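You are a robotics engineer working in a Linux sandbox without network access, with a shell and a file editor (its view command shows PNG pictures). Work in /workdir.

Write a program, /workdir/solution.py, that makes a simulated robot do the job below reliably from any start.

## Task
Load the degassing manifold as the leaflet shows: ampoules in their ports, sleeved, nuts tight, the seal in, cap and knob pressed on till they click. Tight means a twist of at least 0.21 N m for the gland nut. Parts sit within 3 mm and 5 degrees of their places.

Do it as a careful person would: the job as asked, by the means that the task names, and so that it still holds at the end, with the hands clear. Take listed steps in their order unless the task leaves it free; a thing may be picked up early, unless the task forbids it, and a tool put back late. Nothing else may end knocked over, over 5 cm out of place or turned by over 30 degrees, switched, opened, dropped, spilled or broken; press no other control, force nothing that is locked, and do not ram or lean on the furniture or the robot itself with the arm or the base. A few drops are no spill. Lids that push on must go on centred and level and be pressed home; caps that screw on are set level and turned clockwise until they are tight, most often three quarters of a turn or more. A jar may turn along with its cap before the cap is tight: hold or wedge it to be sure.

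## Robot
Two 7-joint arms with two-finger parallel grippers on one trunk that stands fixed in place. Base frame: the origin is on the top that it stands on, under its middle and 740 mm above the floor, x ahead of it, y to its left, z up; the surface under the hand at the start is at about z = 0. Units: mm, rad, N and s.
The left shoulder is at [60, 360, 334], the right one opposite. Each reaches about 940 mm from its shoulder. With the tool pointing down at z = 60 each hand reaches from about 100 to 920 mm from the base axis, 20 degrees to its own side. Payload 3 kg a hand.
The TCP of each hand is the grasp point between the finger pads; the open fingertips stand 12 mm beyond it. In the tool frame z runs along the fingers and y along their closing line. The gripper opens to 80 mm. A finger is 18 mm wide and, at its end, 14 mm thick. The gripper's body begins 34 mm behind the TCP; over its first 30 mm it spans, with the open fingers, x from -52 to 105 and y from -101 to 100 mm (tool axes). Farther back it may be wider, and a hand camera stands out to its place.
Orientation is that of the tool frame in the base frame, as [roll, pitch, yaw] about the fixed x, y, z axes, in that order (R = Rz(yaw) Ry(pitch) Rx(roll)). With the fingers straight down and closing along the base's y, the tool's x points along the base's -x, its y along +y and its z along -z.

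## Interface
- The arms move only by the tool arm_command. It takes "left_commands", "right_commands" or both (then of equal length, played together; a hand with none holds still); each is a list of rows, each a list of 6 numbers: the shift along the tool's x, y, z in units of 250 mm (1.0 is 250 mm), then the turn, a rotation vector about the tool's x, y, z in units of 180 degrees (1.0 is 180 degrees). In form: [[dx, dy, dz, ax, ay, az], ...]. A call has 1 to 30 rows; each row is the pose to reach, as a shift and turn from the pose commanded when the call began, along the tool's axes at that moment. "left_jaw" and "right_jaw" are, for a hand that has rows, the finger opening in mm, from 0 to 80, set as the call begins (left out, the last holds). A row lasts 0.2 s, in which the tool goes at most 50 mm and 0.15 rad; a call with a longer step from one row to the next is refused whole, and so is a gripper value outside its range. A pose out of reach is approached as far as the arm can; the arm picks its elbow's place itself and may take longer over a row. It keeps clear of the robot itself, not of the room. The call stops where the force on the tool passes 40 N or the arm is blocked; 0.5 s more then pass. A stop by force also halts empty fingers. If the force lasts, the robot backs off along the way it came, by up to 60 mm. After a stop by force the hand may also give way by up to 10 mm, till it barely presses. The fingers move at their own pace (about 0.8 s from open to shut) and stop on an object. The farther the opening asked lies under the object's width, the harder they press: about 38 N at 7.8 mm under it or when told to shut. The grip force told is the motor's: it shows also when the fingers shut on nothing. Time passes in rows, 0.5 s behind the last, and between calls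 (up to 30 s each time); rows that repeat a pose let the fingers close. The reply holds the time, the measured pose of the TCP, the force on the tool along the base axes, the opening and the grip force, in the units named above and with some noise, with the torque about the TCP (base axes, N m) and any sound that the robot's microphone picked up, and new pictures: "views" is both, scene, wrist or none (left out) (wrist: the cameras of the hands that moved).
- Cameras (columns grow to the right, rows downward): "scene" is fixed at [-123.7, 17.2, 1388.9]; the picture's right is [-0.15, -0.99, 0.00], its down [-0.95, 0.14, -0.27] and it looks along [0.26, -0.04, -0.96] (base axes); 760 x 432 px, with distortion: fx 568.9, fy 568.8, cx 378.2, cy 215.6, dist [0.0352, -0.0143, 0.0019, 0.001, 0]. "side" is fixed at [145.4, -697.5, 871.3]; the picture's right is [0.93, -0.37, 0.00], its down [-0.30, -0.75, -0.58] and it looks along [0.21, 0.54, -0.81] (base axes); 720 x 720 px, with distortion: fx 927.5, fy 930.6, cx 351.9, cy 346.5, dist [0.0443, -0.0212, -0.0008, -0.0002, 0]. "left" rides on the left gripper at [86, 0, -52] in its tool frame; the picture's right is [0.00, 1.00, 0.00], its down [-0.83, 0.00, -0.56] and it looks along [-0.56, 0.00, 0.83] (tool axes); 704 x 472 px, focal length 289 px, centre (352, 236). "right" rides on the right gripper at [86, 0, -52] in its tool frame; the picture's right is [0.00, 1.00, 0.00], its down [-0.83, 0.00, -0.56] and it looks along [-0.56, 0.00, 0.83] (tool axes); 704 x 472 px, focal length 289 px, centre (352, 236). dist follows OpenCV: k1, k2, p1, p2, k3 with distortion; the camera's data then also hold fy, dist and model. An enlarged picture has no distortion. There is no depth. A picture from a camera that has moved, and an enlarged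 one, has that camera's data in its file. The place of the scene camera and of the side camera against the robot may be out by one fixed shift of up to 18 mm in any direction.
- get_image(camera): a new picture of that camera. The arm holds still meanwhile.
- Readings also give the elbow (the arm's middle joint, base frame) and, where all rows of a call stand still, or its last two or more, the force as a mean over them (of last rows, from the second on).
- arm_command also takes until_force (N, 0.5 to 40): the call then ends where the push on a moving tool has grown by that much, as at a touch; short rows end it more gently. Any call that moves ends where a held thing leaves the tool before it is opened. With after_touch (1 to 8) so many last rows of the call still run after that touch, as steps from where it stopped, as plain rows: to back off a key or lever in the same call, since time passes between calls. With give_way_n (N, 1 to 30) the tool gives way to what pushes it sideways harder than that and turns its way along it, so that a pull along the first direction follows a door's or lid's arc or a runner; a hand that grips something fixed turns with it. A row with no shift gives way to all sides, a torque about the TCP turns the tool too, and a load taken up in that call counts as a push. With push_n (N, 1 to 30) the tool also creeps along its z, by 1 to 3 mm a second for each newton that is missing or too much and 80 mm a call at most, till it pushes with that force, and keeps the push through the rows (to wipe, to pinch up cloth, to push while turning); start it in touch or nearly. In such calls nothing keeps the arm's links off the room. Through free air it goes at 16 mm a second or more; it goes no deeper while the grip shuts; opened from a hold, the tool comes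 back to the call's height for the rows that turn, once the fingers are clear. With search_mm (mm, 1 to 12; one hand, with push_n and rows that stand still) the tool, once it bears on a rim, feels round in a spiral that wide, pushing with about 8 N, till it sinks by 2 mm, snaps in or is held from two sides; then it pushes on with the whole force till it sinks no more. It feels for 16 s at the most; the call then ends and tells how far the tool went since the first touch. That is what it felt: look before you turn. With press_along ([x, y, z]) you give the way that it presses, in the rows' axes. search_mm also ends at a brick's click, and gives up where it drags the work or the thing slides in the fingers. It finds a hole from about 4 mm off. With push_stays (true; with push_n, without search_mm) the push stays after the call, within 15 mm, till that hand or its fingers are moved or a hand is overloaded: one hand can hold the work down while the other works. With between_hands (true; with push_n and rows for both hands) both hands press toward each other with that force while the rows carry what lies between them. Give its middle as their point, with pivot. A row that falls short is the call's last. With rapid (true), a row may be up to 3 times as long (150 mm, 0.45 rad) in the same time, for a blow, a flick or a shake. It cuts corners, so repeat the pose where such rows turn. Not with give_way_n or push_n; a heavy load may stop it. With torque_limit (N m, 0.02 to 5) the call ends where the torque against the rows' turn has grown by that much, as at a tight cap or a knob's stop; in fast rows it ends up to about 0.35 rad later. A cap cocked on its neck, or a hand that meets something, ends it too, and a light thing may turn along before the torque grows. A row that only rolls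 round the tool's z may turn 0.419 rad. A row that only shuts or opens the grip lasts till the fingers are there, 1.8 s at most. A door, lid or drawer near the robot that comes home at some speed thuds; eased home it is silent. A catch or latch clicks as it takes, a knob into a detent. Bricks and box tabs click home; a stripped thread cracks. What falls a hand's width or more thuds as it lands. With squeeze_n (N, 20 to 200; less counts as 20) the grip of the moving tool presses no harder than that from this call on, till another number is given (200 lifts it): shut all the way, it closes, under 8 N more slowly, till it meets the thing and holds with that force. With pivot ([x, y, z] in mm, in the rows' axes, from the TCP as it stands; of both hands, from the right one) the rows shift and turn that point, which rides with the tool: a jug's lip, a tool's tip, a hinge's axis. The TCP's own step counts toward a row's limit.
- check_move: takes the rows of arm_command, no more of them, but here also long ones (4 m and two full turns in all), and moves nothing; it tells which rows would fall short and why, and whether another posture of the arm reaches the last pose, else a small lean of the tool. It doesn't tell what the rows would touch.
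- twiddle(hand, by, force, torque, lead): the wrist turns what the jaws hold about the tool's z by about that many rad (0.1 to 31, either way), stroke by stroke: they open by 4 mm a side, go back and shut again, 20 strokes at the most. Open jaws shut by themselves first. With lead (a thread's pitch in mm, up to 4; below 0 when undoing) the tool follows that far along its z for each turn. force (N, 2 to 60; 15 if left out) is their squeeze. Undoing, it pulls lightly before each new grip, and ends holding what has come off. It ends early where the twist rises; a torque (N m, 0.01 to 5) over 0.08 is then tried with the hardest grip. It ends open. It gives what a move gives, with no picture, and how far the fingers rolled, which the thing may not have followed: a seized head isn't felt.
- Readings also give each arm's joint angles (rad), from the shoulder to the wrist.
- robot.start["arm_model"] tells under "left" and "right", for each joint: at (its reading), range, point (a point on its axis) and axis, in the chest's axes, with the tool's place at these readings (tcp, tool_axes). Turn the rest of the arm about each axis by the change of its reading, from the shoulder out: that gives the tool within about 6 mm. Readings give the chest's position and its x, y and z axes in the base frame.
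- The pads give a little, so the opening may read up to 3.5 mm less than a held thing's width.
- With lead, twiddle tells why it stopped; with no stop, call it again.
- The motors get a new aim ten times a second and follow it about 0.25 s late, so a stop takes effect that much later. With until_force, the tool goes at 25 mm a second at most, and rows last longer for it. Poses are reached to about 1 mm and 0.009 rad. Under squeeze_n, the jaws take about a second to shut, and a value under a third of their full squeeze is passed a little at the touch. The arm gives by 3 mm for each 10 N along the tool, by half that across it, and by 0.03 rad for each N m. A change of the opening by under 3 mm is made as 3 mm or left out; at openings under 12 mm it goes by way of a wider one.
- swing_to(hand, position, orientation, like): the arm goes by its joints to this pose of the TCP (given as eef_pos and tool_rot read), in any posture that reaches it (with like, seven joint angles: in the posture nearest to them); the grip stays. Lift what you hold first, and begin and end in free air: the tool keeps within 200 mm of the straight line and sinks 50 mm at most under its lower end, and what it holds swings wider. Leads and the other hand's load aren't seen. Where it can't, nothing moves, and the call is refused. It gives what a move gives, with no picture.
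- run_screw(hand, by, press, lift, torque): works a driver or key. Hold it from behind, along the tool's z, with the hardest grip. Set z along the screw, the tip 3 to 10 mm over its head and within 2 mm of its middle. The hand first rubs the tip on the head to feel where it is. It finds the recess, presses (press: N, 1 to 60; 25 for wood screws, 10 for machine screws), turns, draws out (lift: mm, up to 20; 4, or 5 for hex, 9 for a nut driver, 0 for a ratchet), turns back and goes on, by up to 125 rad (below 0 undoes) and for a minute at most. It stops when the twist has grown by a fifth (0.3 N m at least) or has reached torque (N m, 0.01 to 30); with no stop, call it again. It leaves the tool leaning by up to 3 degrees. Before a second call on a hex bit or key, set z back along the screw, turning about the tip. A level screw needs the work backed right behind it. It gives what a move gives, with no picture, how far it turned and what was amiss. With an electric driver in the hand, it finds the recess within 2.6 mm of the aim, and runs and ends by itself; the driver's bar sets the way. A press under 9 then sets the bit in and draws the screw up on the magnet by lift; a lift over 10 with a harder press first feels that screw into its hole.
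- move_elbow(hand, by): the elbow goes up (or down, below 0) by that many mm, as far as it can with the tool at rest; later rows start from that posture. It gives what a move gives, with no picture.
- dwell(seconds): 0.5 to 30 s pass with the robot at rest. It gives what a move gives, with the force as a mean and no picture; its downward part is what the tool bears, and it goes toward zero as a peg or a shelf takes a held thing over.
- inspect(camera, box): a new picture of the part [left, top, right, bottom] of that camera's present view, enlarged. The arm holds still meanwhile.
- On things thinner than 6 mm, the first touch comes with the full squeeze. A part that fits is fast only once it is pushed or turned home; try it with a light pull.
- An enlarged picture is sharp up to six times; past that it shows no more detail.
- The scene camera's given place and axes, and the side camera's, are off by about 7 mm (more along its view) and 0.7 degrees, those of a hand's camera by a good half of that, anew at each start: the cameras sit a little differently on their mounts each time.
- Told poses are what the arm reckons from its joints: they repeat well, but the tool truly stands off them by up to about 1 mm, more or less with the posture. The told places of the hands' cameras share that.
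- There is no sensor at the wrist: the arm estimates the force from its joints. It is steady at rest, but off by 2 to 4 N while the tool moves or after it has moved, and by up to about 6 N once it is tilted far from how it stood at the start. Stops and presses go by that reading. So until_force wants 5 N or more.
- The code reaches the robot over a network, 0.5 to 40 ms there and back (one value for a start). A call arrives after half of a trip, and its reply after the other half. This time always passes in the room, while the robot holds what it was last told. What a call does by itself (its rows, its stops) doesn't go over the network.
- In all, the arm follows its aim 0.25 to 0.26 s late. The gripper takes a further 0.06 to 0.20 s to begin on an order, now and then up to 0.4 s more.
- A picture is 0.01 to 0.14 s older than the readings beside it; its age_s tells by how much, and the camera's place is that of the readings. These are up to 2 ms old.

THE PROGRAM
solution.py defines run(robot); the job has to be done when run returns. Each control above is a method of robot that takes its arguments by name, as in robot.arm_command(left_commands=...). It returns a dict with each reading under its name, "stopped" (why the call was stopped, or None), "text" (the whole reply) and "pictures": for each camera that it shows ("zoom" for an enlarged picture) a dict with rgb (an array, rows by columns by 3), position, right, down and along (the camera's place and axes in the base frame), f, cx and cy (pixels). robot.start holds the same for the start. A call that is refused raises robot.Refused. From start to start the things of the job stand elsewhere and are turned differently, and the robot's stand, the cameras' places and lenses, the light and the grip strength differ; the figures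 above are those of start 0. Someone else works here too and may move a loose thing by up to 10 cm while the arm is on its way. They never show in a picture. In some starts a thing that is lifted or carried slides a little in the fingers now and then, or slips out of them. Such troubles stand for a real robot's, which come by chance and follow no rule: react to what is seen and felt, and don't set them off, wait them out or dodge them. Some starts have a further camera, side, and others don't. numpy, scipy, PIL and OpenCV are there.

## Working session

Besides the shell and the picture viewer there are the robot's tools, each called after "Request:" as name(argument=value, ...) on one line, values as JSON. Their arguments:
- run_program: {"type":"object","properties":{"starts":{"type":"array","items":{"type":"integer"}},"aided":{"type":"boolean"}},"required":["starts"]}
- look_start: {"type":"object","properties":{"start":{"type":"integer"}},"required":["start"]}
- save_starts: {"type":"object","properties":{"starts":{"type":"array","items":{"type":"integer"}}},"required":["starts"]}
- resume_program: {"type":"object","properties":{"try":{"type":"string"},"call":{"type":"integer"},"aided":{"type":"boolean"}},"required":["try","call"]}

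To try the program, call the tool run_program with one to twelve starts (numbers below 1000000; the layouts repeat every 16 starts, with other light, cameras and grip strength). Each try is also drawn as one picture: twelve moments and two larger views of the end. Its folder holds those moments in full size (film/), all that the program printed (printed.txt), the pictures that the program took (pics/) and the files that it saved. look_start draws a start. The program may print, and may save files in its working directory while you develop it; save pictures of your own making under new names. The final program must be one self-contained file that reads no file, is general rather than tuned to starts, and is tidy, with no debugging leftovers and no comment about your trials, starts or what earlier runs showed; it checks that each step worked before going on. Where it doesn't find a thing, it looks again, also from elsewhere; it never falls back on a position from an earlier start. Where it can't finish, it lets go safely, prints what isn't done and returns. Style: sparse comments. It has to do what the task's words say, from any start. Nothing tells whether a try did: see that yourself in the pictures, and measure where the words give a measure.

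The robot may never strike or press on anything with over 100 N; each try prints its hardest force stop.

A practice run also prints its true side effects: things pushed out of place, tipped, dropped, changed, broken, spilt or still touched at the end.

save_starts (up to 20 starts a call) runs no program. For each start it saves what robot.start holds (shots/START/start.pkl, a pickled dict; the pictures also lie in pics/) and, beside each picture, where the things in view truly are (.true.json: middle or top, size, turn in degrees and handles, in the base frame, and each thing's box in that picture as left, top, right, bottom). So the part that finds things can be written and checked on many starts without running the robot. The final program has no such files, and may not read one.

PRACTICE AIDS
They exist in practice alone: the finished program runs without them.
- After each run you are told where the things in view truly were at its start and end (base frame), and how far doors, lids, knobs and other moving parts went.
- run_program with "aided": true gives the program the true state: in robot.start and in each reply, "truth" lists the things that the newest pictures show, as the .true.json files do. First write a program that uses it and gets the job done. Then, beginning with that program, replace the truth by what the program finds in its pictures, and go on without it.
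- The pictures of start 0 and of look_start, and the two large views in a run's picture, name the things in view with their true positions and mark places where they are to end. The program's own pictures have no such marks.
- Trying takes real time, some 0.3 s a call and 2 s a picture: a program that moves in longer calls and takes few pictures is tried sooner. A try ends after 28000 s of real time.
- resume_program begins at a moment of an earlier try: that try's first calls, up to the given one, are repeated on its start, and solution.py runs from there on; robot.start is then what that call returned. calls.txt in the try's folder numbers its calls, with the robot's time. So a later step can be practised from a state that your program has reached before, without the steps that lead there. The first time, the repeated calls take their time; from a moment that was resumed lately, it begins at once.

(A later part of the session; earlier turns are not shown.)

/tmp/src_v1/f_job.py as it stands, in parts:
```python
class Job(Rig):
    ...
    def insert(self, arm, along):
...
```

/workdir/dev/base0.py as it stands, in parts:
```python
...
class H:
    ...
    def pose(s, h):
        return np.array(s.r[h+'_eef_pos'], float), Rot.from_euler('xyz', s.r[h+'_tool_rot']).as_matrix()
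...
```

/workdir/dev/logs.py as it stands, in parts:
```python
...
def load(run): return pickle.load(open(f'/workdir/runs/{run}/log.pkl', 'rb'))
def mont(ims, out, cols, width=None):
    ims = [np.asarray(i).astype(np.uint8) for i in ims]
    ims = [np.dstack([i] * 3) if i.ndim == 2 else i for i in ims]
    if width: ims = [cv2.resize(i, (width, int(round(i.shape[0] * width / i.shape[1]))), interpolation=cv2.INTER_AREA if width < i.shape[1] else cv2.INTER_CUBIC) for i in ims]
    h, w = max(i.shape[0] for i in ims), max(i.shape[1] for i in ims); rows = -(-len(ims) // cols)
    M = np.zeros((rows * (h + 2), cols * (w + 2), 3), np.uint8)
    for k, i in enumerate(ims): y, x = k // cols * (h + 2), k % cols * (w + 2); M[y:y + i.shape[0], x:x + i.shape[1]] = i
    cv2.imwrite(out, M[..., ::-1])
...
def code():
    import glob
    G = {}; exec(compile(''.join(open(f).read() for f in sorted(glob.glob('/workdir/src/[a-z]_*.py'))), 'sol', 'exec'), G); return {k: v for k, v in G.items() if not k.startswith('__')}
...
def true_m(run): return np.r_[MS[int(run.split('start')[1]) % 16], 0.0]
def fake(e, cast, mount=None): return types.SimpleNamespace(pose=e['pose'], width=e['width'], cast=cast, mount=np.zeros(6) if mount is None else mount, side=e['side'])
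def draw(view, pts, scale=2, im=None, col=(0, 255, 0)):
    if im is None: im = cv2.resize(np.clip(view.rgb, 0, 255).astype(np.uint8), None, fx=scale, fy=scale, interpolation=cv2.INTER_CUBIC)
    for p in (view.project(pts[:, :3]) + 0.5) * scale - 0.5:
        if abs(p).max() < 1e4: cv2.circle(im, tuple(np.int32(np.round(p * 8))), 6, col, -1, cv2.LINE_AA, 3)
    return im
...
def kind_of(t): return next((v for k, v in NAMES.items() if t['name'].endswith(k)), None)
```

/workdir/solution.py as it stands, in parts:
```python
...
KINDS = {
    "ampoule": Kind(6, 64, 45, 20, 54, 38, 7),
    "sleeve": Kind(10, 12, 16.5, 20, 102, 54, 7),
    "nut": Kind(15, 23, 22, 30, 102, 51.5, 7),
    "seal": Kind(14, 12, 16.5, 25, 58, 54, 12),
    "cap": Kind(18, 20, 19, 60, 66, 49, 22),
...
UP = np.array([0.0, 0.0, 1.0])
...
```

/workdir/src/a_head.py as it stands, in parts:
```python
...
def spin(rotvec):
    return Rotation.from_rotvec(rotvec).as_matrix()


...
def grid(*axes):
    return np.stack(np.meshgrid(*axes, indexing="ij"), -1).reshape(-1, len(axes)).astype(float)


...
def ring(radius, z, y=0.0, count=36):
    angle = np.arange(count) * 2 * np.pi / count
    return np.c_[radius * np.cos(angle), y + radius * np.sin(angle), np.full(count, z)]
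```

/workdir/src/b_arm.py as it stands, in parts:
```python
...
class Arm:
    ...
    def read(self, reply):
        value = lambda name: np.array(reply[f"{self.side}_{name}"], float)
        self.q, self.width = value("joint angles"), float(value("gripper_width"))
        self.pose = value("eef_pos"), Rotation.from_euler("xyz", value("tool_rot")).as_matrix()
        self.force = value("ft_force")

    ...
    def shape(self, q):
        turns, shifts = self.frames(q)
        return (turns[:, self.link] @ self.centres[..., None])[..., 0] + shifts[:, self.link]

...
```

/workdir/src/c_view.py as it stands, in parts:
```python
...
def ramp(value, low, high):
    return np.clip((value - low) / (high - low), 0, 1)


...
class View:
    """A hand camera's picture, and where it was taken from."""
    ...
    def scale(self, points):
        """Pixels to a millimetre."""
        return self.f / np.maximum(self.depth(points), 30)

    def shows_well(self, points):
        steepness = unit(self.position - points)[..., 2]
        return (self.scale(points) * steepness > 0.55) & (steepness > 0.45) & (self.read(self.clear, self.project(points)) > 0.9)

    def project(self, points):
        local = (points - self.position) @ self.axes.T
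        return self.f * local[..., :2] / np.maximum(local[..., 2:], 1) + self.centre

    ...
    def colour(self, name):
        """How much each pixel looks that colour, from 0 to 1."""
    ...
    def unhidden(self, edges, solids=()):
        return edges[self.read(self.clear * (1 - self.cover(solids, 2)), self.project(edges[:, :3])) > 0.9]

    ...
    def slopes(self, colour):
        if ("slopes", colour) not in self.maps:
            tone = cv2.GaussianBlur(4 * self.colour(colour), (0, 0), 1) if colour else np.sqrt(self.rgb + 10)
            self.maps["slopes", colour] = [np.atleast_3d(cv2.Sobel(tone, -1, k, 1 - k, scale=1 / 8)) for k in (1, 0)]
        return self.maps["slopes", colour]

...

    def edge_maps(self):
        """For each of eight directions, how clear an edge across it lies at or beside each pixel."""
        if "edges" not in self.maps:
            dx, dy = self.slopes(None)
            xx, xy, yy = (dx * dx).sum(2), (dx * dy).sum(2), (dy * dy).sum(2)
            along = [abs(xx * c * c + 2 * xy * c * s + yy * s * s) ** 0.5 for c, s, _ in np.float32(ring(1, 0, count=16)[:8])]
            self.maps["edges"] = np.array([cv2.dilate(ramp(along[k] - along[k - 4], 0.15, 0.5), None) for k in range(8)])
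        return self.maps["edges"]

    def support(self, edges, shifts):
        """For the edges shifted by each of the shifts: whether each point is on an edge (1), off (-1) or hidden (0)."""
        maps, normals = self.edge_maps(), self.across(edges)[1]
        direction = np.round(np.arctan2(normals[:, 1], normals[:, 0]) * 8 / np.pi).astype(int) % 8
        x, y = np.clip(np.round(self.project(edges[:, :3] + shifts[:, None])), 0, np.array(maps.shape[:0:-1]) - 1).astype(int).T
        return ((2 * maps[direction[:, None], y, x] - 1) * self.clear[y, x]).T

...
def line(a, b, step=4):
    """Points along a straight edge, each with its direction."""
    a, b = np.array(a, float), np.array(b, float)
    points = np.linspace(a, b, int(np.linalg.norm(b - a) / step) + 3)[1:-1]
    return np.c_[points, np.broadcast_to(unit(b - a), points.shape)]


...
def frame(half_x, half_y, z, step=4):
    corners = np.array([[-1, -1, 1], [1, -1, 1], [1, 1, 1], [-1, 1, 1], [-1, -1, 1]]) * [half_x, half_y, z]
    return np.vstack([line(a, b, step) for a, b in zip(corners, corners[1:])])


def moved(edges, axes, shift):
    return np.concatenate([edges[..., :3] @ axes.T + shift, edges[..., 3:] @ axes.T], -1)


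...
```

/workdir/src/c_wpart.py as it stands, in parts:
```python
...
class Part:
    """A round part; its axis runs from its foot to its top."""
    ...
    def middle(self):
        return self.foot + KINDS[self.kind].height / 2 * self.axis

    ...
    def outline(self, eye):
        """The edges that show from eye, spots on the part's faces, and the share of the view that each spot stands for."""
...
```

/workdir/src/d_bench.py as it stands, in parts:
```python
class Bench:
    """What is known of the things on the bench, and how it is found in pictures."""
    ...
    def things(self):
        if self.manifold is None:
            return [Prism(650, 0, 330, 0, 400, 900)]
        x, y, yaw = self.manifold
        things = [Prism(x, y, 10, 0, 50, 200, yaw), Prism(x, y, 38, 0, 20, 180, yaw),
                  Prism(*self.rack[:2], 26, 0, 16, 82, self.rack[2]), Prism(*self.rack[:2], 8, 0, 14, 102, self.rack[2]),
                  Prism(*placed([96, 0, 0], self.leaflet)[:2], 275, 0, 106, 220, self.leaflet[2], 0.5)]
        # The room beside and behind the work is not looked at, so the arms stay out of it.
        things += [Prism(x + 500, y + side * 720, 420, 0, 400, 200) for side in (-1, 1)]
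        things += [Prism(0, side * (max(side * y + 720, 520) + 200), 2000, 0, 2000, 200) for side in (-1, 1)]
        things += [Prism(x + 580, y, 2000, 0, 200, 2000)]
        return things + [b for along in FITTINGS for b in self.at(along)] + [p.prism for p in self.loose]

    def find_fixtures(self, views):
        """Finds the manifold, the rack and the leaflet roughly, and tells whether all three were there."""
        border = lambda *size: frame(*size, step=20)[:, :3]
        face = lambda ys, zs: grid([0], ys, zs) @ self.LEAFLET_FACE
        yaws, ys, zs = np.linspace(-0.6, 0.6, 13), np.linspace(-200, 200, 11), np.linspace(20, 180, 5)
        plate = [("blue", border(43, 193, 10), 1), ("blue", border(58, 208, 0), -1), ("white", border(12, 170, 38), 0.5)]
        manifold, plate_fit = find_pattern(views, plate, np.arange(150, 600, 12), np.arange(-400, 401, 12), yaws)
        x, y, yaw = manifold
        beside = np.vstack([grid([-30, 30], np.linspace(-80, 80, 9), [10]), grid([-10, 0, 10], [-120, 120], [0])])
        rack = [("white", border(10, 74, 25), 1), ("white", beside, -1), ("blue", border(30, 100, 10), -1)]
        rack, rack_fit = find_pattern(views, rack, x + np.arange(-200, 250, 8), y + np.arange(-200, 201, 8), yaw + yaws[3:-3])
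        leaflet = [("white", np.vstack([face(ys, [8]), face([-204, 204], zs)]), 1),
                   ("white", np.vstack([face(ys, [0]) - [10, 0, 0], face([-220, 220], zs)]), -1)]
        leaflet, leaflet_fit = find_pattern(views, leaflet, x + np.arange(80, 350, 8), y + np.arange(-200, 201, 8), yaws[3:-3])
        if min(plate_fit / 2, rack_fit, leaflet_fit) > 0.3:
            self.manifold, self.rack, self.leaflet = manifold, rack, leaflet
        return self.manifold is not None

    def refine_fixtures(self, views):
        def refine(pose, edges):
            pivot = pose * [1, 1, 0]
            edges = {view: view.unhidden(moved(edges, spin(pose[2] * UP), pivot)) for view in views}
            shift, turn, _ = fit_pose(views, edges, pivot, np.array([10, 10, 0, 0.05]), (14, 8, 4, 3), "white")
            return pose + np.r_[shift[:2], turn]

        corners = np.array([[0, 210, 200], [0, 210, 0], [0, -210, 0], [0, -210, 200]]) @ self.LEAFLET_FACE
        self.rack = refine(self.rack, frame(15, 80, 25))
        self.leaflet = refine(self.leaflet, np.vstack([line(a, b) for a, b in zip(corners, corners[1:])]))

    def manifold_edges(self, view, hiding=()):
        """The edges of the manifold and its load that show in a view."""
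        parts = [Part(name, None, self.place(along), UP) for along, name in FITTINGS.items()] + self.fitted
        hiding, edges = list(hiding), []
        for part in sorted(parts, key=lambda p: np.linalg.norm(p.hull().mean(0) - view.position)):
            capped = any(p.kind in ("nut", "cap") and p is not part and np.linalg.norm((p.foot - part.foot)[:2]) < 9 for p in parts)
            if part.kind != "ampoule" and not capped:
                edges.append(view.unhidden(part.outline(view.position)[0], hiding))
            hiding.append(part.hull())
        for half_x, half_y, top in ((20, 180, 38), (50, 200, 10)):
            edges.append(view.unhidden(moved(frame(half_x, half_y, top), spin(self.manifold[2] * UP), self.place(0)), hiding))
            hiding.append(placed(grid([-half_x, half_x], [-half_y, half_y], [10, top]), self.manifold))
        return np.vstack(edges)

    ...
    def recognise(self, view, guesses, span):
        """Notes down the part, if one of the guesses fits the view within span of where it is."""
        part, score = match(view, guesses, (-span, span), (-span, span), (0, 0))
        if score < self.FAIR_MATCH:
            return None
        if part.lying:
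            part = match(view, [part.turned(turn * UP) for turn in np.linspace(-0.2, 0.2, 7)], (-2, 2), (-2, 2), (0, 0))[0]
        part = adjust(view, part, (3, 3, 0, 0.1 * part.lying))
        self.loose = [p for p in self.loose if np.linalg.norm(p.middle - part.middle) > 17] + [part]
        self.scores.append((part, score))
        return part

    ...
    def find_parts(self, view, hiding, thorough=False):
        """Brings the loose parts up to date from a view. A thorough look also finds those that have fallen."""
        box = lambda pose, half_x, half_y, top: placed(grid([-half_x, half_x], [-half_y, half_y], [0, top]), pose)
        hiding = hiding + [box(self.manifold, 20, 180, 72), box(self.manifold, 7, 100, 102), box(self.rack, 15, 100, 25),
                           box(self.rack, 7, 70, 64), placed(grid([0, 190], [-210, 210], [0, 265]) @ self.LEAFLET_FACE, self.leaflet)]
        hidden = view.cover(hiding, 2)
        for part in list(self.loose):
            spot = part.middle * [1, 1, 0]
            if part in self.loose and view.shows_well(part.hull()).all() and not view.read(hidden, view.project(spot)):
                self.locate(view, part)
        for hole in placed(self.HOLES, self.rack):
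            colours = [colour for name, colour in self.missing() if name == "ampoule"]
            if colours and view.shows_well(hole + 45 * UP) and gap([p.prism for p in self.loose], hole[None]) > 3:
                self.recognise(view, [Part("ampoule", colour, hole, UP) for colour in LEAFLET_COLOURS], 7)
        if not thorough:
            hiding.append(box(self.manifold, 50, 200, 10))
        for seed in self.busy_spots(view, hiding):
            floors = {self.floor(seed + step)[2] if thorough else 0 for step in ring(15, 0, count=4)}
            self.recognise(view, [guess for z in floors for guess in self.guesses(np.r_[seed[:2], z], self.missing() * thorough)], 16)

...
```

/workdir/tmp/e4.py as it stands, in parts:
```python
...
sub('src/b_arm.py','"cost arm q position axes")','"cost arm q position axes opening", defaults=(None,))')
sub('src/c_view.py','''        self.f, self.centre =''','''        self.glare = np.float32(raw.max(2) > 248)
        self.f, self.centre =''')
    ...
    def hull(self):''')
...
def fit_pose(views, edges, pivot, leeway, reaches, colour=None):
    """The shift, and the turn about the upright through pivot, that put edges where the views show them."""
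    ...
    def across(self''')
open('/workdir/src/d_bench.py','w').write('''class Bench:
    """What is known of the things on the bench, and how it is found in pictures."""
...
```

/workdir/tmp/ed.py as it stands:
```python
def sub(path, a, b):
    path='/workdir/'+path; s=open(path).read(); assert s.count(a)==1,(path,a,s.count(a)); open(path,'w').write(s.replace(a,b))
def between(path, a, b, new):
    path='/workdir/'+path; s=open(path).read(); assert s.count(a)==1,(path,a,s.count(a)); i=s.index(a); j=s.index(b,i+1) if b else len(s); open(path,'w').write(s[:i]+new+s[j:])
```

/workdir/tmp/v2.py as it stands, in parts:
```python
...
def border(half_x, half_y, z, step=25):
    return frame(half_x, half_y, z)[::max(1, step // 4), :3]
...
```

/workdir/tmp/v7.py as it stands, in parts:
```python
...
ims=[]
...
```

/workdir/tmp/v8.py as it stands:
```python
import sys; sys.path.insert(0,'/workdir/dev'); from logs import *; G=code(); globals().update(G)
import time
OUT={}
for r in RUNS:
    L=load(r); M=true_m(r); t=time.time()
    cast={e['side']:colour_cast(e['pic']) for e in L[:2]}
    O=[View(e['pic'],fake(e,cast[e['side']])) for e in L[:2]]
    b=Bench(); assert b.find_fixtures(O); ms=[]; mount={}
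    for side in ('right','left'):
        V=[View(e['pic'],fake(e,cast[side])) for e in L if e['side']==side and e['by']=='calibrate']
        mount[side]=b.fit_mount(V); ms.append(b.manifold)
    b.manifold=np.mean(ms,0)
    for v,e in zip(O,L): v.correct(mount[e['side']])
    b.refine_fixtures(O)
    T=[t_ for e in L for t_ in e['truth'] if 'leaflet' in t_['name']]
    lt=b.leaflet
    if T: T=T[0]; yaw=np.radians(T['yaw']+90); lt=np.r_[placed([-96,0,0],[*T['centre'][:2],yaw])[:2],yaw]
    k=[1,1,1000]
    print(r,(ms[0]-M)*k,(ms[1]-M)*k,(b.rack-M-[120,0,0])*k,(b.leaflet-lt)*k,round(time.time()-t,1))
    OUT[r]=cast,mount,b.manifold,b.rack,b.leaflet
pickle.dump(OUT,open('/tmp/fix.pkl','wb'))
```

```bash
cd /workdir && cat > tmp/e5.py <<'E'
from ed import *
sub('src/d_bench.py','''        self.rack = refine(self.rack, frame(15, 80, 25))
''','''        half_rack = np.vstack([line([15, -80, 25], [15, 80, 25]), line([9, 99, 4], [-9, 99, 4], 0.5)])
        self.rack = refine(self.rack, np.vstack([half_rack, moved(half_rack, spin(np.pi * UP), 0)]))
''')
E
cd tmp && python3 e5.py && cd .. && python3 tmp/v8.py | cut -d']' -f3
```

```text
 [  2.71 -13.91   0.58
 [-1.08 13.09  0.99
 [ 0.75 13.53 -0.05
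 [ 1.8  12.02 -1.69
 [ -2.2  -17.87  79.29
 [ 1.49 11.75 -2.07
 [  1.29 -12.7   -0.25
 [ 0.57 15.18 11.73
 [  1.07 -14.02 -10.11
 [ 0.59 13.61 15.26
 [1.27 9.92 2.81
 [ -1.65 -15.59  70.1 
 [  1.7  -13.99   6.07
 [ 0.87 13.34  8.3 
 [ 1.73 14.44 -0.34
 [ 0.43 12.35 -9.21
```

```bash
cd /workdir && cat > tmp/v9.py <<'E'
import sys; sys.path.insert(0,'/workdir/dev'); from logs import *; G=code(); globals().update(G)
F=pickle.load(open('/tmp/fix.pkl','rb')); ims=[]
for r in (RUNS[4],RUNS[11],RUNS[0]):
    L=load(r); cast,mount,*_=F[r]; M=true_m(r)
    for e in L[:2]:
        v=View(e['pic'],fake(e,cast[e['side']],mount[e['side']]))
        P=grid(np.arange(-40,40,.4),np.arange(-140,140,.4),[25])+M+[120,0,0]
        ims+=[v.read(v.rgb,v.project(P)).reshape(200,700,3), 255*v.read(v.colour('white'),v.project(P)).reshape(200,700)]
mont(ims,'/workdir/tmp/a.png',2)
E
python3 tmp/v9.py
```

```text
(no output)
```

View /workdir/tmp/a.png

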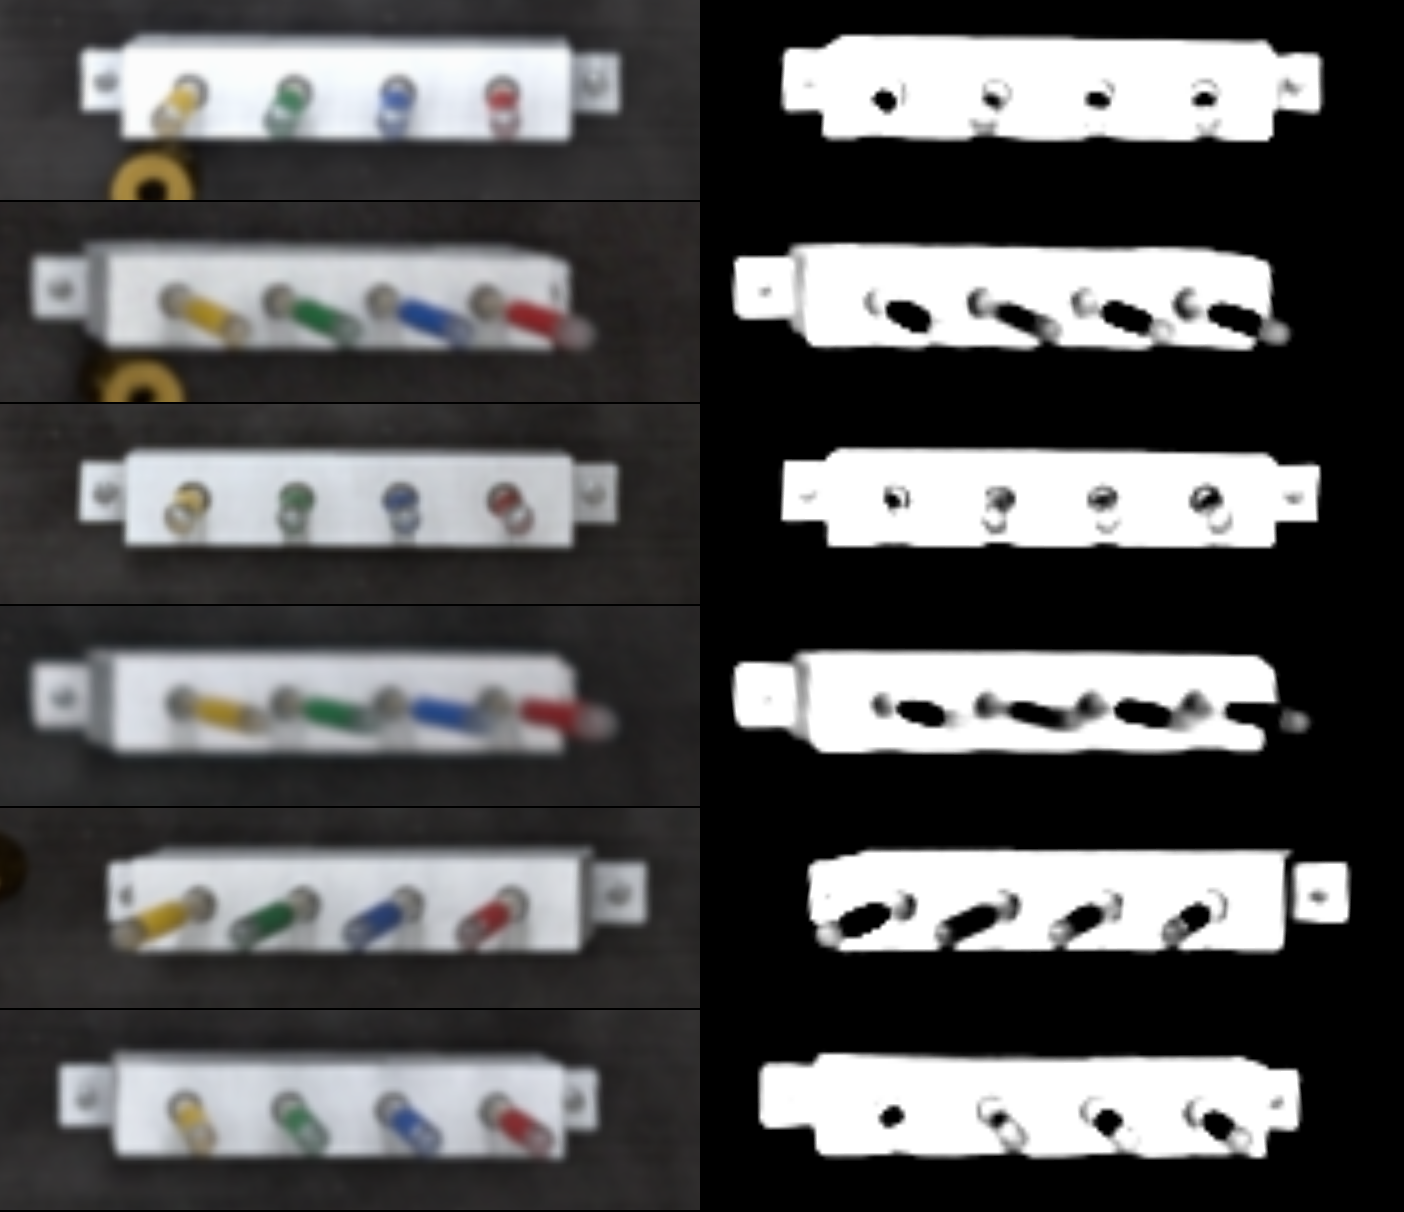

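```bash
cd /workdir && cat > tmp/e6.py <<'E'
from ed import *
sub('src/d_bench.py','''line([15, -80, 25], [15, 80, 25]), line([9, 99, 4], [-9, 99, 4], 0.5)''','''line([18, -89, 25], [18, 89, 25]), line([12, 113, 3], [-12, 113, 3], 1)''')
sub('src/d_bench.py','26, 0, 16, 82','26, 0, 19, 90')
sub('src/d_bench.py','8, 0, 14, 102','7, 0, 13, 114')
sub('src/d_bench.py','grid([-30, 30], np.linspace(-80, 80, 9), [10]), grid([-10, 0, 10], [-120, 120], [0])','grid([-26, 26], np.linspace(-80, 80, 9), [12]), grid([-10, 0, 10], [-120, 120], [0])')
sub('src/d_bench.py','border(10, 74, 25), 1)','border(14, 85, 25), 1)')
sub('src/d_bench.py','box(self.rack, 15, 100, 25),\n                           box(self.rack, 7, 70, 64),','box(self.rack, 18, 89, 25), box(self.rack, 12, 113, 5),\n                           box(self.rack, 7, 70, 64),')
E
cd tmp && python3 e6.py && cd .. && python3 tmp/v8.py | cut -d']' -f3
cat > tmp/v10.py <<'E'
import sys; sys.path.insert(0,'/workdir/dev'); from logs import *; G=code(); globals().update(G)
import time
F=pickle.load(open('/tmp/fix.pkl','rb')); ims=[]; POS=[]; 
def trunk(): return [np.vstack([ring(r,z,y,12)+[x,0,0] for z in (0,330)]) for x,y,r in ((60,360,70),(60,-360,70),(0,0,45))]
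thorough=len(sys.argv)>1 and sys.argv[1]=='t'
for r in RUNS[int(sys.argv[2])::2] if len(sys.argv)>2 else RUNS:
    L=load(r); cast,mount,M,rack,leaf=F[r]; t0=time.time(); n=0; miss=[]; false=[]
    for i,e in enumerate(L):
        if i<2 or e['by'] not in ('survey','approach','recover'): continue
        if thorough and not(e['by']=='recover' or i%7==0): continue
        b=Bench(); b.manifold,b.rack,b.leaflet=M,rack,leaf; b.scores=[]; n+=1
        v=View(e['pic'],fake(e,cast[e['side']],mount[e['side']]))
        b.find_parts(v,trunk(),thorough)
        T=[t for ee in L[max(0,i-3):i+4] for t in ee['truth'] if kind_of(t)]
        for p,s in b.scores:
            d=min([np.linalg.norm(t['centre']-p.middle)+99*(abs(np.cos(np.radians(t['tilt']))-p.axis[2])>0.5) for t in T if kind_of(t)==p.kind and (p.kind!='ampoule' or p.colour in t['name'])]+[99])
            if d<8: POS.append((p.kind,s,d))
            else:
                false.append((i,p.kind,p.colour,np.round(p.middle),round(p.axis[2]),round(s,2)))
                h=int(35*v.scale(p.middle)); ims.append(cv2.getRectSubPix(draw(v,p.outline(v.position)[0],2),(4*h,4*h),tuple(map(float,2*v.project(p.middle)))))
        for t in e['truth']:
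            k=kind_of(t)
            if not k or t['foot_top_z'][0]>3 or (t['tilt']==90 and not thorough): continue
            p=Part(k,None,np.r_[t['centre'][:2],0],UP)
            if v.shows_well(p.hull()).all() and not any(np.linalg.norm(q.middle-t['centre'])<8 for q in b.loose):
                miss.append((i,k,t['centre'][:2])); h=int(35*v.scale(p.middle)); ims.append(cv2.getRectSubPix(np.uint8(v.rgb),(2*h,2*h),tuple(map(float,v.project(p.middle)))))
    print(r,'t',round((time.time()-t0)/max(n,1),2),'MISS',miss,'FALSE',*false,flush=True)
for k in KINDS:
    a=np.array([x[1:] for x in POS if x[0]==k]); print(k,len(a),np.percentile(a[:,0],[0,2,50]),np.percentile(a[:,1],[50,95,100]))
if ims: mont(ims[:60],f'/workdir/tmp/a{sys.argv[2]}.png',10,150)
E
python3 tmp/v10.py n 0 > /tmp/o0 2>&1 & python3 tmp/v10.py n 1 > /tmp/o1 2>&1; wait; cat /tmp/o0 /tmp/o1 | cut -c1-600
```

```text
 [-1.97 -1.78  7.63
 [ -7.67   2.01 -40.79
 [-8.7   0.04 -0.55
 [ -6.01  -2.82 -25.95
 [ -3.54  -3.21 -18.03
 [-2.65 -1.61 -0.5 
 [-8.21  1.52 -2.45
 [ -6.57   1.73 -24.42
 [-5.27 -0.06 -7.5 
 [-8.11 -1.35 12.04
 [-2.8  -2.77 -5.68
 [ -2.88  -1.32 -13.33
 [-1.47 -0.23  3.68
 [-7.5  -0.34 -5.16
 [-1.26  0.13  1.82
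 [-9.12 -0.94  1.11
015_start0 t 0.45 MISS [] FALSE (11, 'cap', 'blue', array([534., 237.,  10.]), -1, np.float64(1.08))
015_start8 t 0.5 MISS [(14, 'ampoule', [456.0, 63.0]), (14, 'ampoule', [456.0, -63.0]), (17, 'ampoule', [456.0, 21.0]), (20, 'ampoule', [456.0, -63.0]), (20, 'ampoule', [456.0, 21.0])] FALSE (6, 'sleeve', 'white', array([ 453., -100.,    6.]), 1, np.float64(0.5)) (10, 'cap', 'blue', array([209.,  91.,  10.]), -1, np.float64(0.9)) (10, 'sleeve', 'white', array([464., -34.,   6.]), 1, np.float64(0.79)) (10, 'sleeve', 'white', array([453., 102.,   6.]), 1, np.float64(0.73)) (10, 'sleeve', 'white', array([464., -79.,   6.]), 1, np.float64(0.54)) (11, 'sleeve', 'white', array([453., 103.,   6.]), 1
019_start17 t 0.51 MISS [(17, 'nut', [446.0, 72.0])] FALSE (10, 'cap', 'blue', array([219., 522.,  10.]), -1, np.float64(0.96)) (12, 'sleeve', 'white', array([ 52., 443.,   6.]), 1, np.float64(0.58)) (54, 'cap', 'blue', array([401., -22.,  10.]), -1, np.float64(0.55)) (57, 'cap', 'blue', array([400., -21.,  10.]), -1, np.float64(0.77))
019_start20 t 0.53 MISS [(15, 'ampoule', [456.0, -21.0]), (15, 'ampoule', [456.0, 63.0]), (21, 'ampoule', [456.0, 21.0]), (24, 'ampoule', [456.0, 21.0])] FALSE (6, 'sleeve', 'white', array([453., -99.,   6.]), 1, np.float64(0.67)) (10, 'cap', 'blue', array([153.,  84.,  10.]), -1, np.float64(0.82)) (10, 'sleeve', 'white', array([468.,  12.,   6.]), 1, np.float64(0.89)) (10, 'sleeve', 'white', array([465., -34.,   6.]), 1, np.float64(0.79)) (10, 'sleeve', 'white', array([453., 102.,   6.]), 1, np.float64(0.53)) (11, 'sleeve', 'white', array([453., 102.,   6.]), 1, np.float64(0.52)) (11, 'sleeve
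019_start22 t 0.65 MISS [(5, 'nut', [181.0, -231.0]), (16, 'nut', [421.0, -200.0])] FALSE (5, 'sleeve', 'white', array([ 176., -232.,    6.]), 1, np.float64(0.68)) (10, 'cap', 'blue', array([461., 293.,  10.]), -1, np.float64(1.18)) (11, 'cap', 'blue', array([461., 293.,  10.]), -1, np.float64(1.01)) (36, 'sleeve', 'white', array([ 236., -113.,    6.]), 1, np.float64(1.08)) (36, 'sleeve', 'white', array([  50., -280.,    6.]), 1, np.float64(0.66)) (37, 'sleeve', 'white', array([  48., -278.,    6.]), 1, np.float64(0.74)) (37, 'sleeve', 'white', array([  14., -301.,    6.]), 1, np.float64(0.65)
019_start25 t 0.6 MISS [] FALSE (5, 'cap', 'blue', array([110., 246.,  10.]), -1, np.float64(0.96)) (10, 'cap', 'blue', array([108., 246.,  10.]), -1, np.float64(0.83)) (29, 'cap', 'blue', array([ 459., -101.,   10.]), -1, np.float64(0.49)) (33, 'cap', 'blue', array([ 458., -101.,   10.]), -1, np.float64(0.48)) (37, 'cap', 'blue', array([ 458., -101.,   10.]), -1, np.float64(0.53)) (41, 'cap', 'blue', array([ 459., -100.,   10.]), -1, np.float64(0.55))
019_start28 t 0.54 MISS [] FALSE (5, 'nut', 'brass', array([150.,  18.,  12.]), -1, np.float64(0.6)) (10, 'cap', 'blue', array([239., 487.,  10.]), -1, np.float64(1.02))
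019_start30 t 0.54 MISS [(5, 'nut', [209.0, -302.0]), (31, 'sleeve', [423.0, -141.0]), (32, 'sleeve', [409.0, -238.0])] FALSE (5, 'nut', 'brass', array([ 481., -376.,   12.]), -1, np.float64(0.57)) (5, 'nut', 'brass', array([ 218., -304.,   12.]), 1, np.float64(0.66)) (10, 'cap', 'blue', array([158., -24.,  10.]), -1, np.float64(0.63)) (14, 'nut', 'brass', array([ 384., -506.,   12.]), -1, np.float64(0.82)) (25, 'nut', 'brass', array([ 484., -366.,   12.]), -1, np.float64(0.67)) (37, 'seal', 'brown', array([455.,  44.,   6.]), 1, np.float64(0.56)) (53, 'nut', 'brass', array([ 385., -504.,   12
ampoule 157 [0.46 0.49 0.89] [0.83 3.59 6.33]
sleeve 152 [0.59 0.81 1.23] [1.18 2.87 6.47]
nut 151 [0.5  0.58 1.26] [0.98 2.26 4.36]
seal 55 [0.77 0.97 1.26] [1.2  1.88 4.09]
cap 19 [0.54 0.64 0.95] [0.71 1.28 1.44]
knob 37 [0.54 0.56 0.93] [0.8  2.04 2.22]
015_start3 t 0.5 MISS [(14, 'ampoule', [456.0, -63.0])] FALSE (6, 'cap', 'blue', array([ 490., -107.,   10.]), -1, np.float64(0.5)) (6, 'sleeve', 'white', array([469., -58.,   6.]), 1, np.float64(0.59)) (10, 'cap', 'blue', array([ 492., -109.,   10.]), -1, np.float64(0.58)) (46, 'cap', 'blue', array([ 494., -110.,   10.]), -1, np.float64(0.61))
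015_start12 t 0.55 MISS [] FALSE (5, 'nut', 'brass', array([151.,  17.,  12.]), -1, np.float64(0.62)) (5, 'sleeve', 'white', array([453.,  96.,   6.]), 1, np.float64(0.68)) (6, 'sleeve', 'white', array([454.,  96.,   6.]), 1, np.float64(0.63)) (10, 'cap', 'blue', array([241., 488.,  10.]), -1, np.float64(1.03))
019_start18 t 0.46 MISS [] FALSE (10, 'cap', 'blue', array([229., 416.,  10.]), -1, np.float64(0.98)) (14, 'cap', 'blue', array([231., 416.,  10.]), -1, np.float64(0.96)) (16, 'sleeve', 'white', array([ 47., 441.,   6.]), 1, np.float64(0.52)) (18, 'sleeve', 'white', array([-38., 432.,   6.]), 1, np.float64(0.5)) (31, 'cap', 'blue', array([ 459., -101.,   10.]), -1, np.float64(0.95)) (32, 'cap', 'blue', array([ 459., -101.,   10.]), -1, np.float64(0.99)) (49, 'cap', 'blue', array([ 460., -102.,   10.]), -1, np.float64(0.97)) (63, 'knob', 'orange', array([421., -40.,   9.]), -1, np.float64(0.62)
019_start21 t 0.68 MISS [(19, 'ampoule', [456.0, 87.0])] FALSE (5, 'ampoule', 'green', array([453.,  88.,  32.]), 1, np.float64(0.51)) (5, 'sleeve', 'white', array([465.,  91.,   6.]), 1, np.float64(0.5)) (6, 'sleeve', 'white', array([457.,  52.,   6.]), 1, np.float64(0.46)) (10, 'cap', 'blue', array([429., 373.,  10.]), -1, np.float64(1.19)) (11, 'cap', 'blue', array([429., 373.,  10.]), -1, np.float64(0.99)) (12, 'sleeve', 'white', array([ 49., 442.,   6.]), 1, np.float64(0.75)) (36, 'cap', 'blue', array([430., 373.,  10.]), -1, np.float64(1.09)) (46, 'sleeve', 'white', array([453.,  48.,   
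019_start23 t 0.6 MISS [] FALSE (10, 'cap', 'blue', array([204., -79.,  10.]), -1, np.float64(0.67)) (10, 'sleeve', 'white', array([ 452., -100.,    6.]), 1, np.float64(0.53)) (11, 'sleeve', 'white', array([ 452., -100.,    6.]), 1, np.float64(0.49)) (18, 'nut', 'brass', array([ 456., -341.,   12.]), 1, np.float64(0.65))
019_start26 t 0.53 MISS [] FALSE (11, 'cap', 'blue', array([418., 560.,  10.]), -1, np.float64(0.98)) (14, 'sleeve', 'white', array([-27., 413.,   6.]), 1, np.float64(0.69)) (14, 'sleeve', 'white', array([ 49., 443.,   6.]), 1, np.float64(0.54)) (52, 'sleeve', 'white', array([ 51., 279.,   6.]), 1, np.float64(0.48)) (55, 'sleeve', 'white', array([ 47., 277.,   6.]), 1, np.float64(0.46))
019_start29 t 0.55 MISS [(5, 'nut', [173.0, -91.0])] FALSE (5, 'sleeve', 'white', array([167., -92.,   6.]), 1, np.float64(0.68)) (5, 'cap', 'blue', array([177., -22.,  10.]), -1, np.float64(1.13)) (5, 'sleeve', 'white', array([185., -92.,   6.]), 1, np.float64(0.5)) (5, 'nut', 'brass', array([ 152., -174.,   12.]), 1, np.float64(0.48)) (6, 'sleeve', 'white', array([ 455., -100.,    6.]), 1, np.float64(0.66)) (10, 'cap', 'blue', array([176., -22.,  10.]), -1, np.float64(1.0)) (42, 'sleeve', 'white', array([  50., -276.,    6.]), 1, np.float64(0.51))
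019_start31 t 0.57 MISS [(13, 'ampoule', [456.0, 163.0]), (16, 'ampoule', [456.0, 121.0])] FALSE (5, 'ampoule', 'green', array([448.,  72.,  32.]), 1, np.float64(0.68)) (5, 'cap', 'blue', array([188., 119.,  10.]), -1, np.float64(0.93)) (6, 'sleeve', 'white', array([454.,  -4.,   6.]), 1, np.float64(0.52)) (10, 'cap', 'blue', array([186., 118.,  10.]), -1, np.float64(1.05)) (10, 'sleeve', 'white', array([451., 202.,   6.]), 1, np.float64(0.66)) (11, 'sleeve', 'white', array([457., 202.,   6.]), 1, np.float64(0.54)) (16, 'sleeve', 'white', array([497., 122.,   6.]), 1, np.float64(0.6)) (16, 'sl
ampoule 173 [0.46 0.53 0.86] [1.12 5.32 7.91]
sleeve 141 [0.45 0.6  1.22] [0.87 2.58 7.16]
nut 117 [0.56 0.7  1.28] [1.06 2.17 6.59]
seal 46 [0.49 1.02 1.24] [0.82 2.29 7.64]
cap 23 [0.66 0.69 0.95] [0.74 1.46 1.48]
knob 48 [0.45 0.46 0.93] [1.04 2.22 2.88]
```

View /workdir/tmp/a0.png

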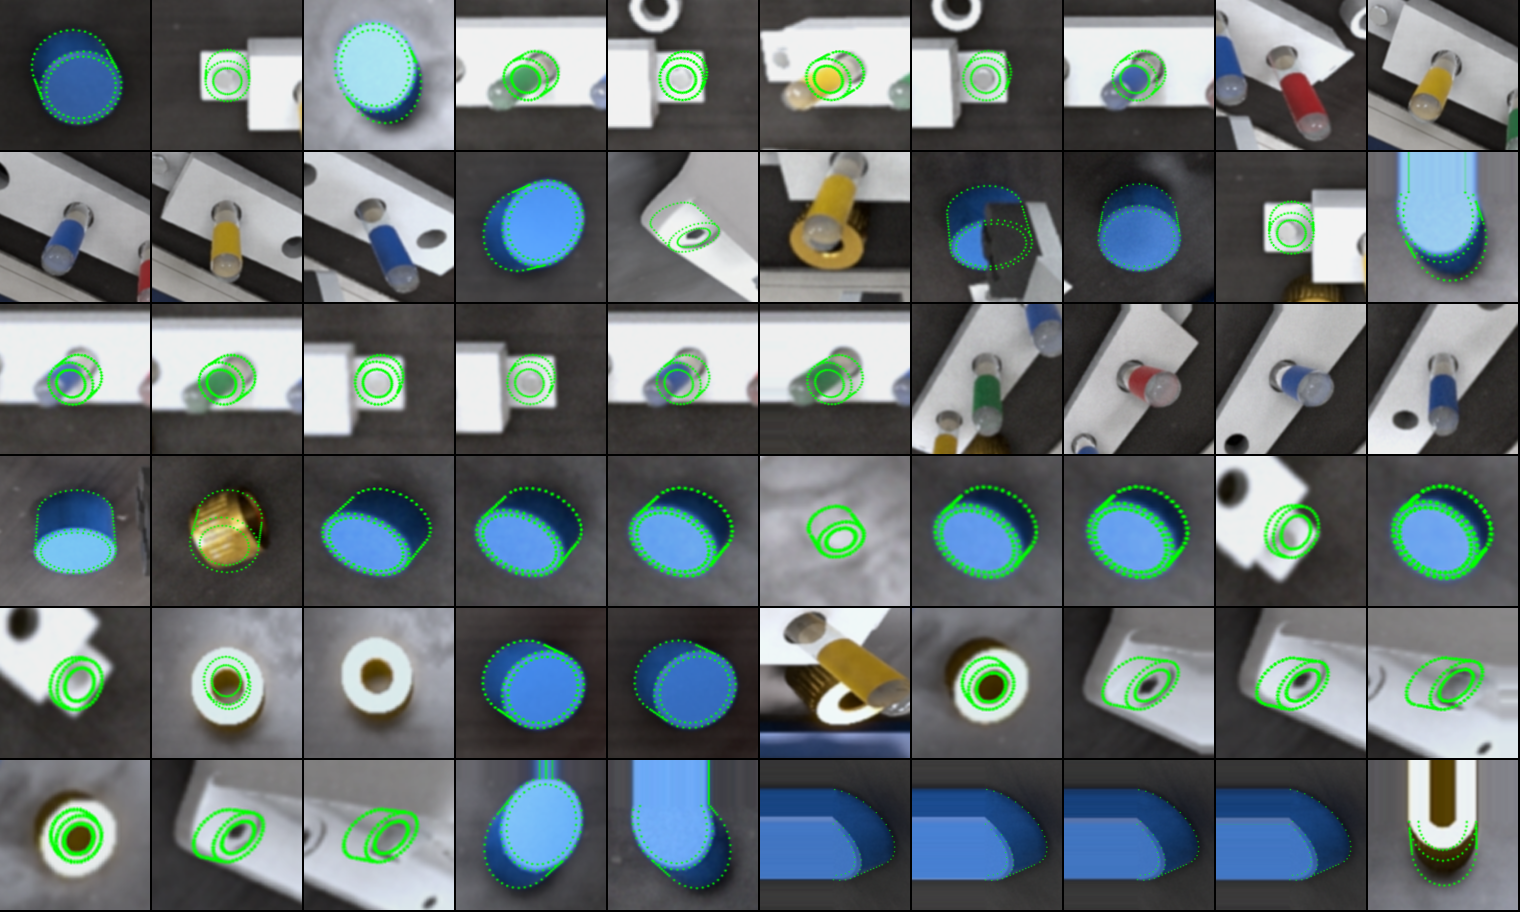

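```bash
cd /workdir && cat > tmp/e7.py <<'E'
from ed import *
between('src/c_view.py','    def edge_maps(self):','    def support(','''    def edge_maps(self):
        """For each of eight directions, how clear an edge across it lies at or beside each pixel."""
        if "edges" not in self.maps:
            dx, dy = self.slopes(None)
            xx, xy, yy = (dx * dx).sum(2), (dx * dy).sum(2), (dy * dy).sum(2)
            directions = np.float32(ring(1, 0, count=16)[:8])
            along = [abs(xx * c * c + 2 * xy * c * s + yy * s * s) ** 0.5 for c, s, _ in directions]
            self.maps["edges"] = np.zeros((8, *xx.shape), np.float32)
            for k, (c, s, _) in enumerate(directions):
                beside = [cv2.warpAffine(along[k], np.c_[np.eye(2), [side * c, side * s]], xx.shape[::-1]) for side in (-1, 1)]
                ridge = ramp(along[k] - along[k - 4], 0.15, 0.6) * (along[k] >= np.maximum(*beside))
                self.maps["edges"][k] = cv2.dilate(ridge, None)
        return self.maps["edges"]

''')
between('src/d_bench.py','    def refine_fixtures(','    def manifold_edges(','''    def refine_fixtures(self, views):
        def refine(pose, edges, solid):
            pivot, shown = pose * [1, 1, 0], {}
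            for view in views:
                shown[view] = found = view.unhidden(moved(edges, spin(pose[2] * UP), pivot))
                if solid:
                    found[:, 2] *= (np.cross(found[:, 3:], UP) * (view.position - found[:, :3])).sum(1) < 0
            shift, turn, _ = fit_pose(views, shown, pivot, np.array([10, 10, 0, 0.05]), (14, 8, 4, 3), "white")
            return pose + np.r_[shift[:2], turn]

        half_rack = np.vstack([line([18, -89, 25], [18, 89, 25]), line([12, 113, 3], [-12, 113, 3], 1)])
        self.rack = refine(self.rack, np.vstack([half_rack, moved(half_rack, spin(np.pi * UP), 0)]), True)
        corners = np.array([[0, 210, 200], [0, 210, 0], [0, -210, 0], [0, -210, 200]]) @ self.LEAFLET_FACE
        self.leaflet = refine(self.leaflet, np.vstack([line(a, b) for a, b in zip(corners, corners[1:])]), False)

''')
sub('src/d_bench.py','''        if score < self.FAIR_MATCH:
            return None
''','''        if score < self.FAIR_MATCH or view.read(view.clear, view.project(part.hull())).mean() < 0.7:
            return None
''')
sub('tmp/v10.py','''def trunk(): return [''','''def trunk(): return [grid([-100,68],[y-98,y+98],[0,30]) for y in (-360,360)]+[''')
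sub('tmp/v10.py',"false.append((i,p.kind,p.colour,np.round(p.middle),round(p.axis[2]),round(s,2)))","false.append(f'{i}:{p.kind}{round(p.axis[2])}@{p.middle[0]:.0f},{p.middle[1]:.0f}={s:.2f}')")
sub('tmp/v10.py',"miss.append((i,k,t['centre'][:2]))","miss.append(f'{i}:{k}')")
sub('tmp/v10.py',"'MISS',miss","'MISS',*miss")
E
cd tmp && python3 e7.py && cd .. && python3 tmp/v8.py | cut -d']' -f3 | tr '\n' ' '
python3 tmp/v10.py n 0 > /tmp/o0 2>&1 & python3 tmp/v10.py n 1 > /tmp/o1 2>&1; wait; cat /tmp/o0 /tmp/o1 | cut -c1-400
```

```text
 [ 0.35 -2.12 -3.37  [-2.64  2.88 11.19  [-0.91  0.15  1.37  [  1.69  -1.75 -26.32  [ -0.82  -2.86 -10.48  [-1.21 -1.66 -0.29  [-0.14  1.66 -2.4   [-0.82  1.97  3.08  [ 0.84 -0.6   4.62  [-2.23  0.23 14.43  [-0.89 -2.85 -1.77  [-0.48 -0.74 -4.56  [-0.4   0.38 -5.59  [ 0.52 -0.34 -7.34  [-0.2  -0.35 10.46  [-1.26 -0.66  0.45 015_start0 t 0.38 MISS FALSE 15:nut-1@427,-271=0.48
015_start8 t 0.37 MISS FALSE
019_start17 t 0.41 MISS 17:nut FALSE
019_start20 t 0.37 MISS FALSE 53:cap-1@150,84=0.58 54:cap-1@151,84=0.68 55:cap-1@150,84=0.64 56:cap-1@150,85=0.67 57:cap-1@151,84=0.77
019_start22 t 0.45 MISS 5:nut 6:sleeve 16:nut 22:sleeve 28:sleeve FALSE
019_start25 t 0.44 MISS 5:cap FALSE 5:cap1@103,254=0.54
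019_start28 t 0.37 MISS FALSE
019_start30 t 0.38 MISS 16:sleeve 22:sleeve 31:sleeve 32:sleeve FALSE 54:nut-1@384,-503=0.46 55:nut-1@384,-502=0.59 56:nut-1@384,-503=0.63
ampoule 155 [0.53 0.6  0.85] [0.75 2.79 3.58]
sleeve 144 [0.51 0.53 0.86] [1.13 2.52 3.73]
nut 145 [0.46 0.55 1.15] [0.96 2.22 2.99]
seal 53 [0.78 0.86 1.11] [1.2  1.8  2.35]
cap 28 [0.48 0.52 0.85] [1.08 2.   3.77]
knob 36 [0.45 0.47 0.87] [0.78 2.04 2.22]
015_start3 t 0.39 MISS FALSE 6:cap-1@493,-107=0.52
015_start12 t 0.48 MISS FALSE
019_start18 t 0.4 MISS FALSE
019_start21 t 0.42 MISS 31:cap FALSE 46:nut1@341,-87=1.06
019_start23 t 0.42 MISS FALSE
019_start26 t 0.36 MISS 5:knob FALSE
019_start29 t 0.35 MISS 5:nut FALSE
019_start31 t 0.39 MISS FALSE
ampoule 178 [0.47 0.63 0.84] [0.91 2.23 3.08]
sleeve 132 [0.47 0.52 0.88] [0.88 2.52 3.22]
nut 111 [0.53 0.61 1.16] [1.05 2.15 3.75]
seal 45 [0.66 0.66 1.05] [0.82 2.13 2.79]
cap 36 [0.52 0.53 0.87] [0.85 2.09 2.43]
knob 43 [0.49 0.58 0.86] [1.09 2.84 3.61]
```

```bash
cd /workdir && python3 -c "
import cv2,numpy as np
a=cv2.imread('tmp/a0.png');b=cv2.imread('tmp/a1.png'); cv2.imwrite('tmp/a.png',np.vstack([a,b]))"
```

```text
(no output)
```

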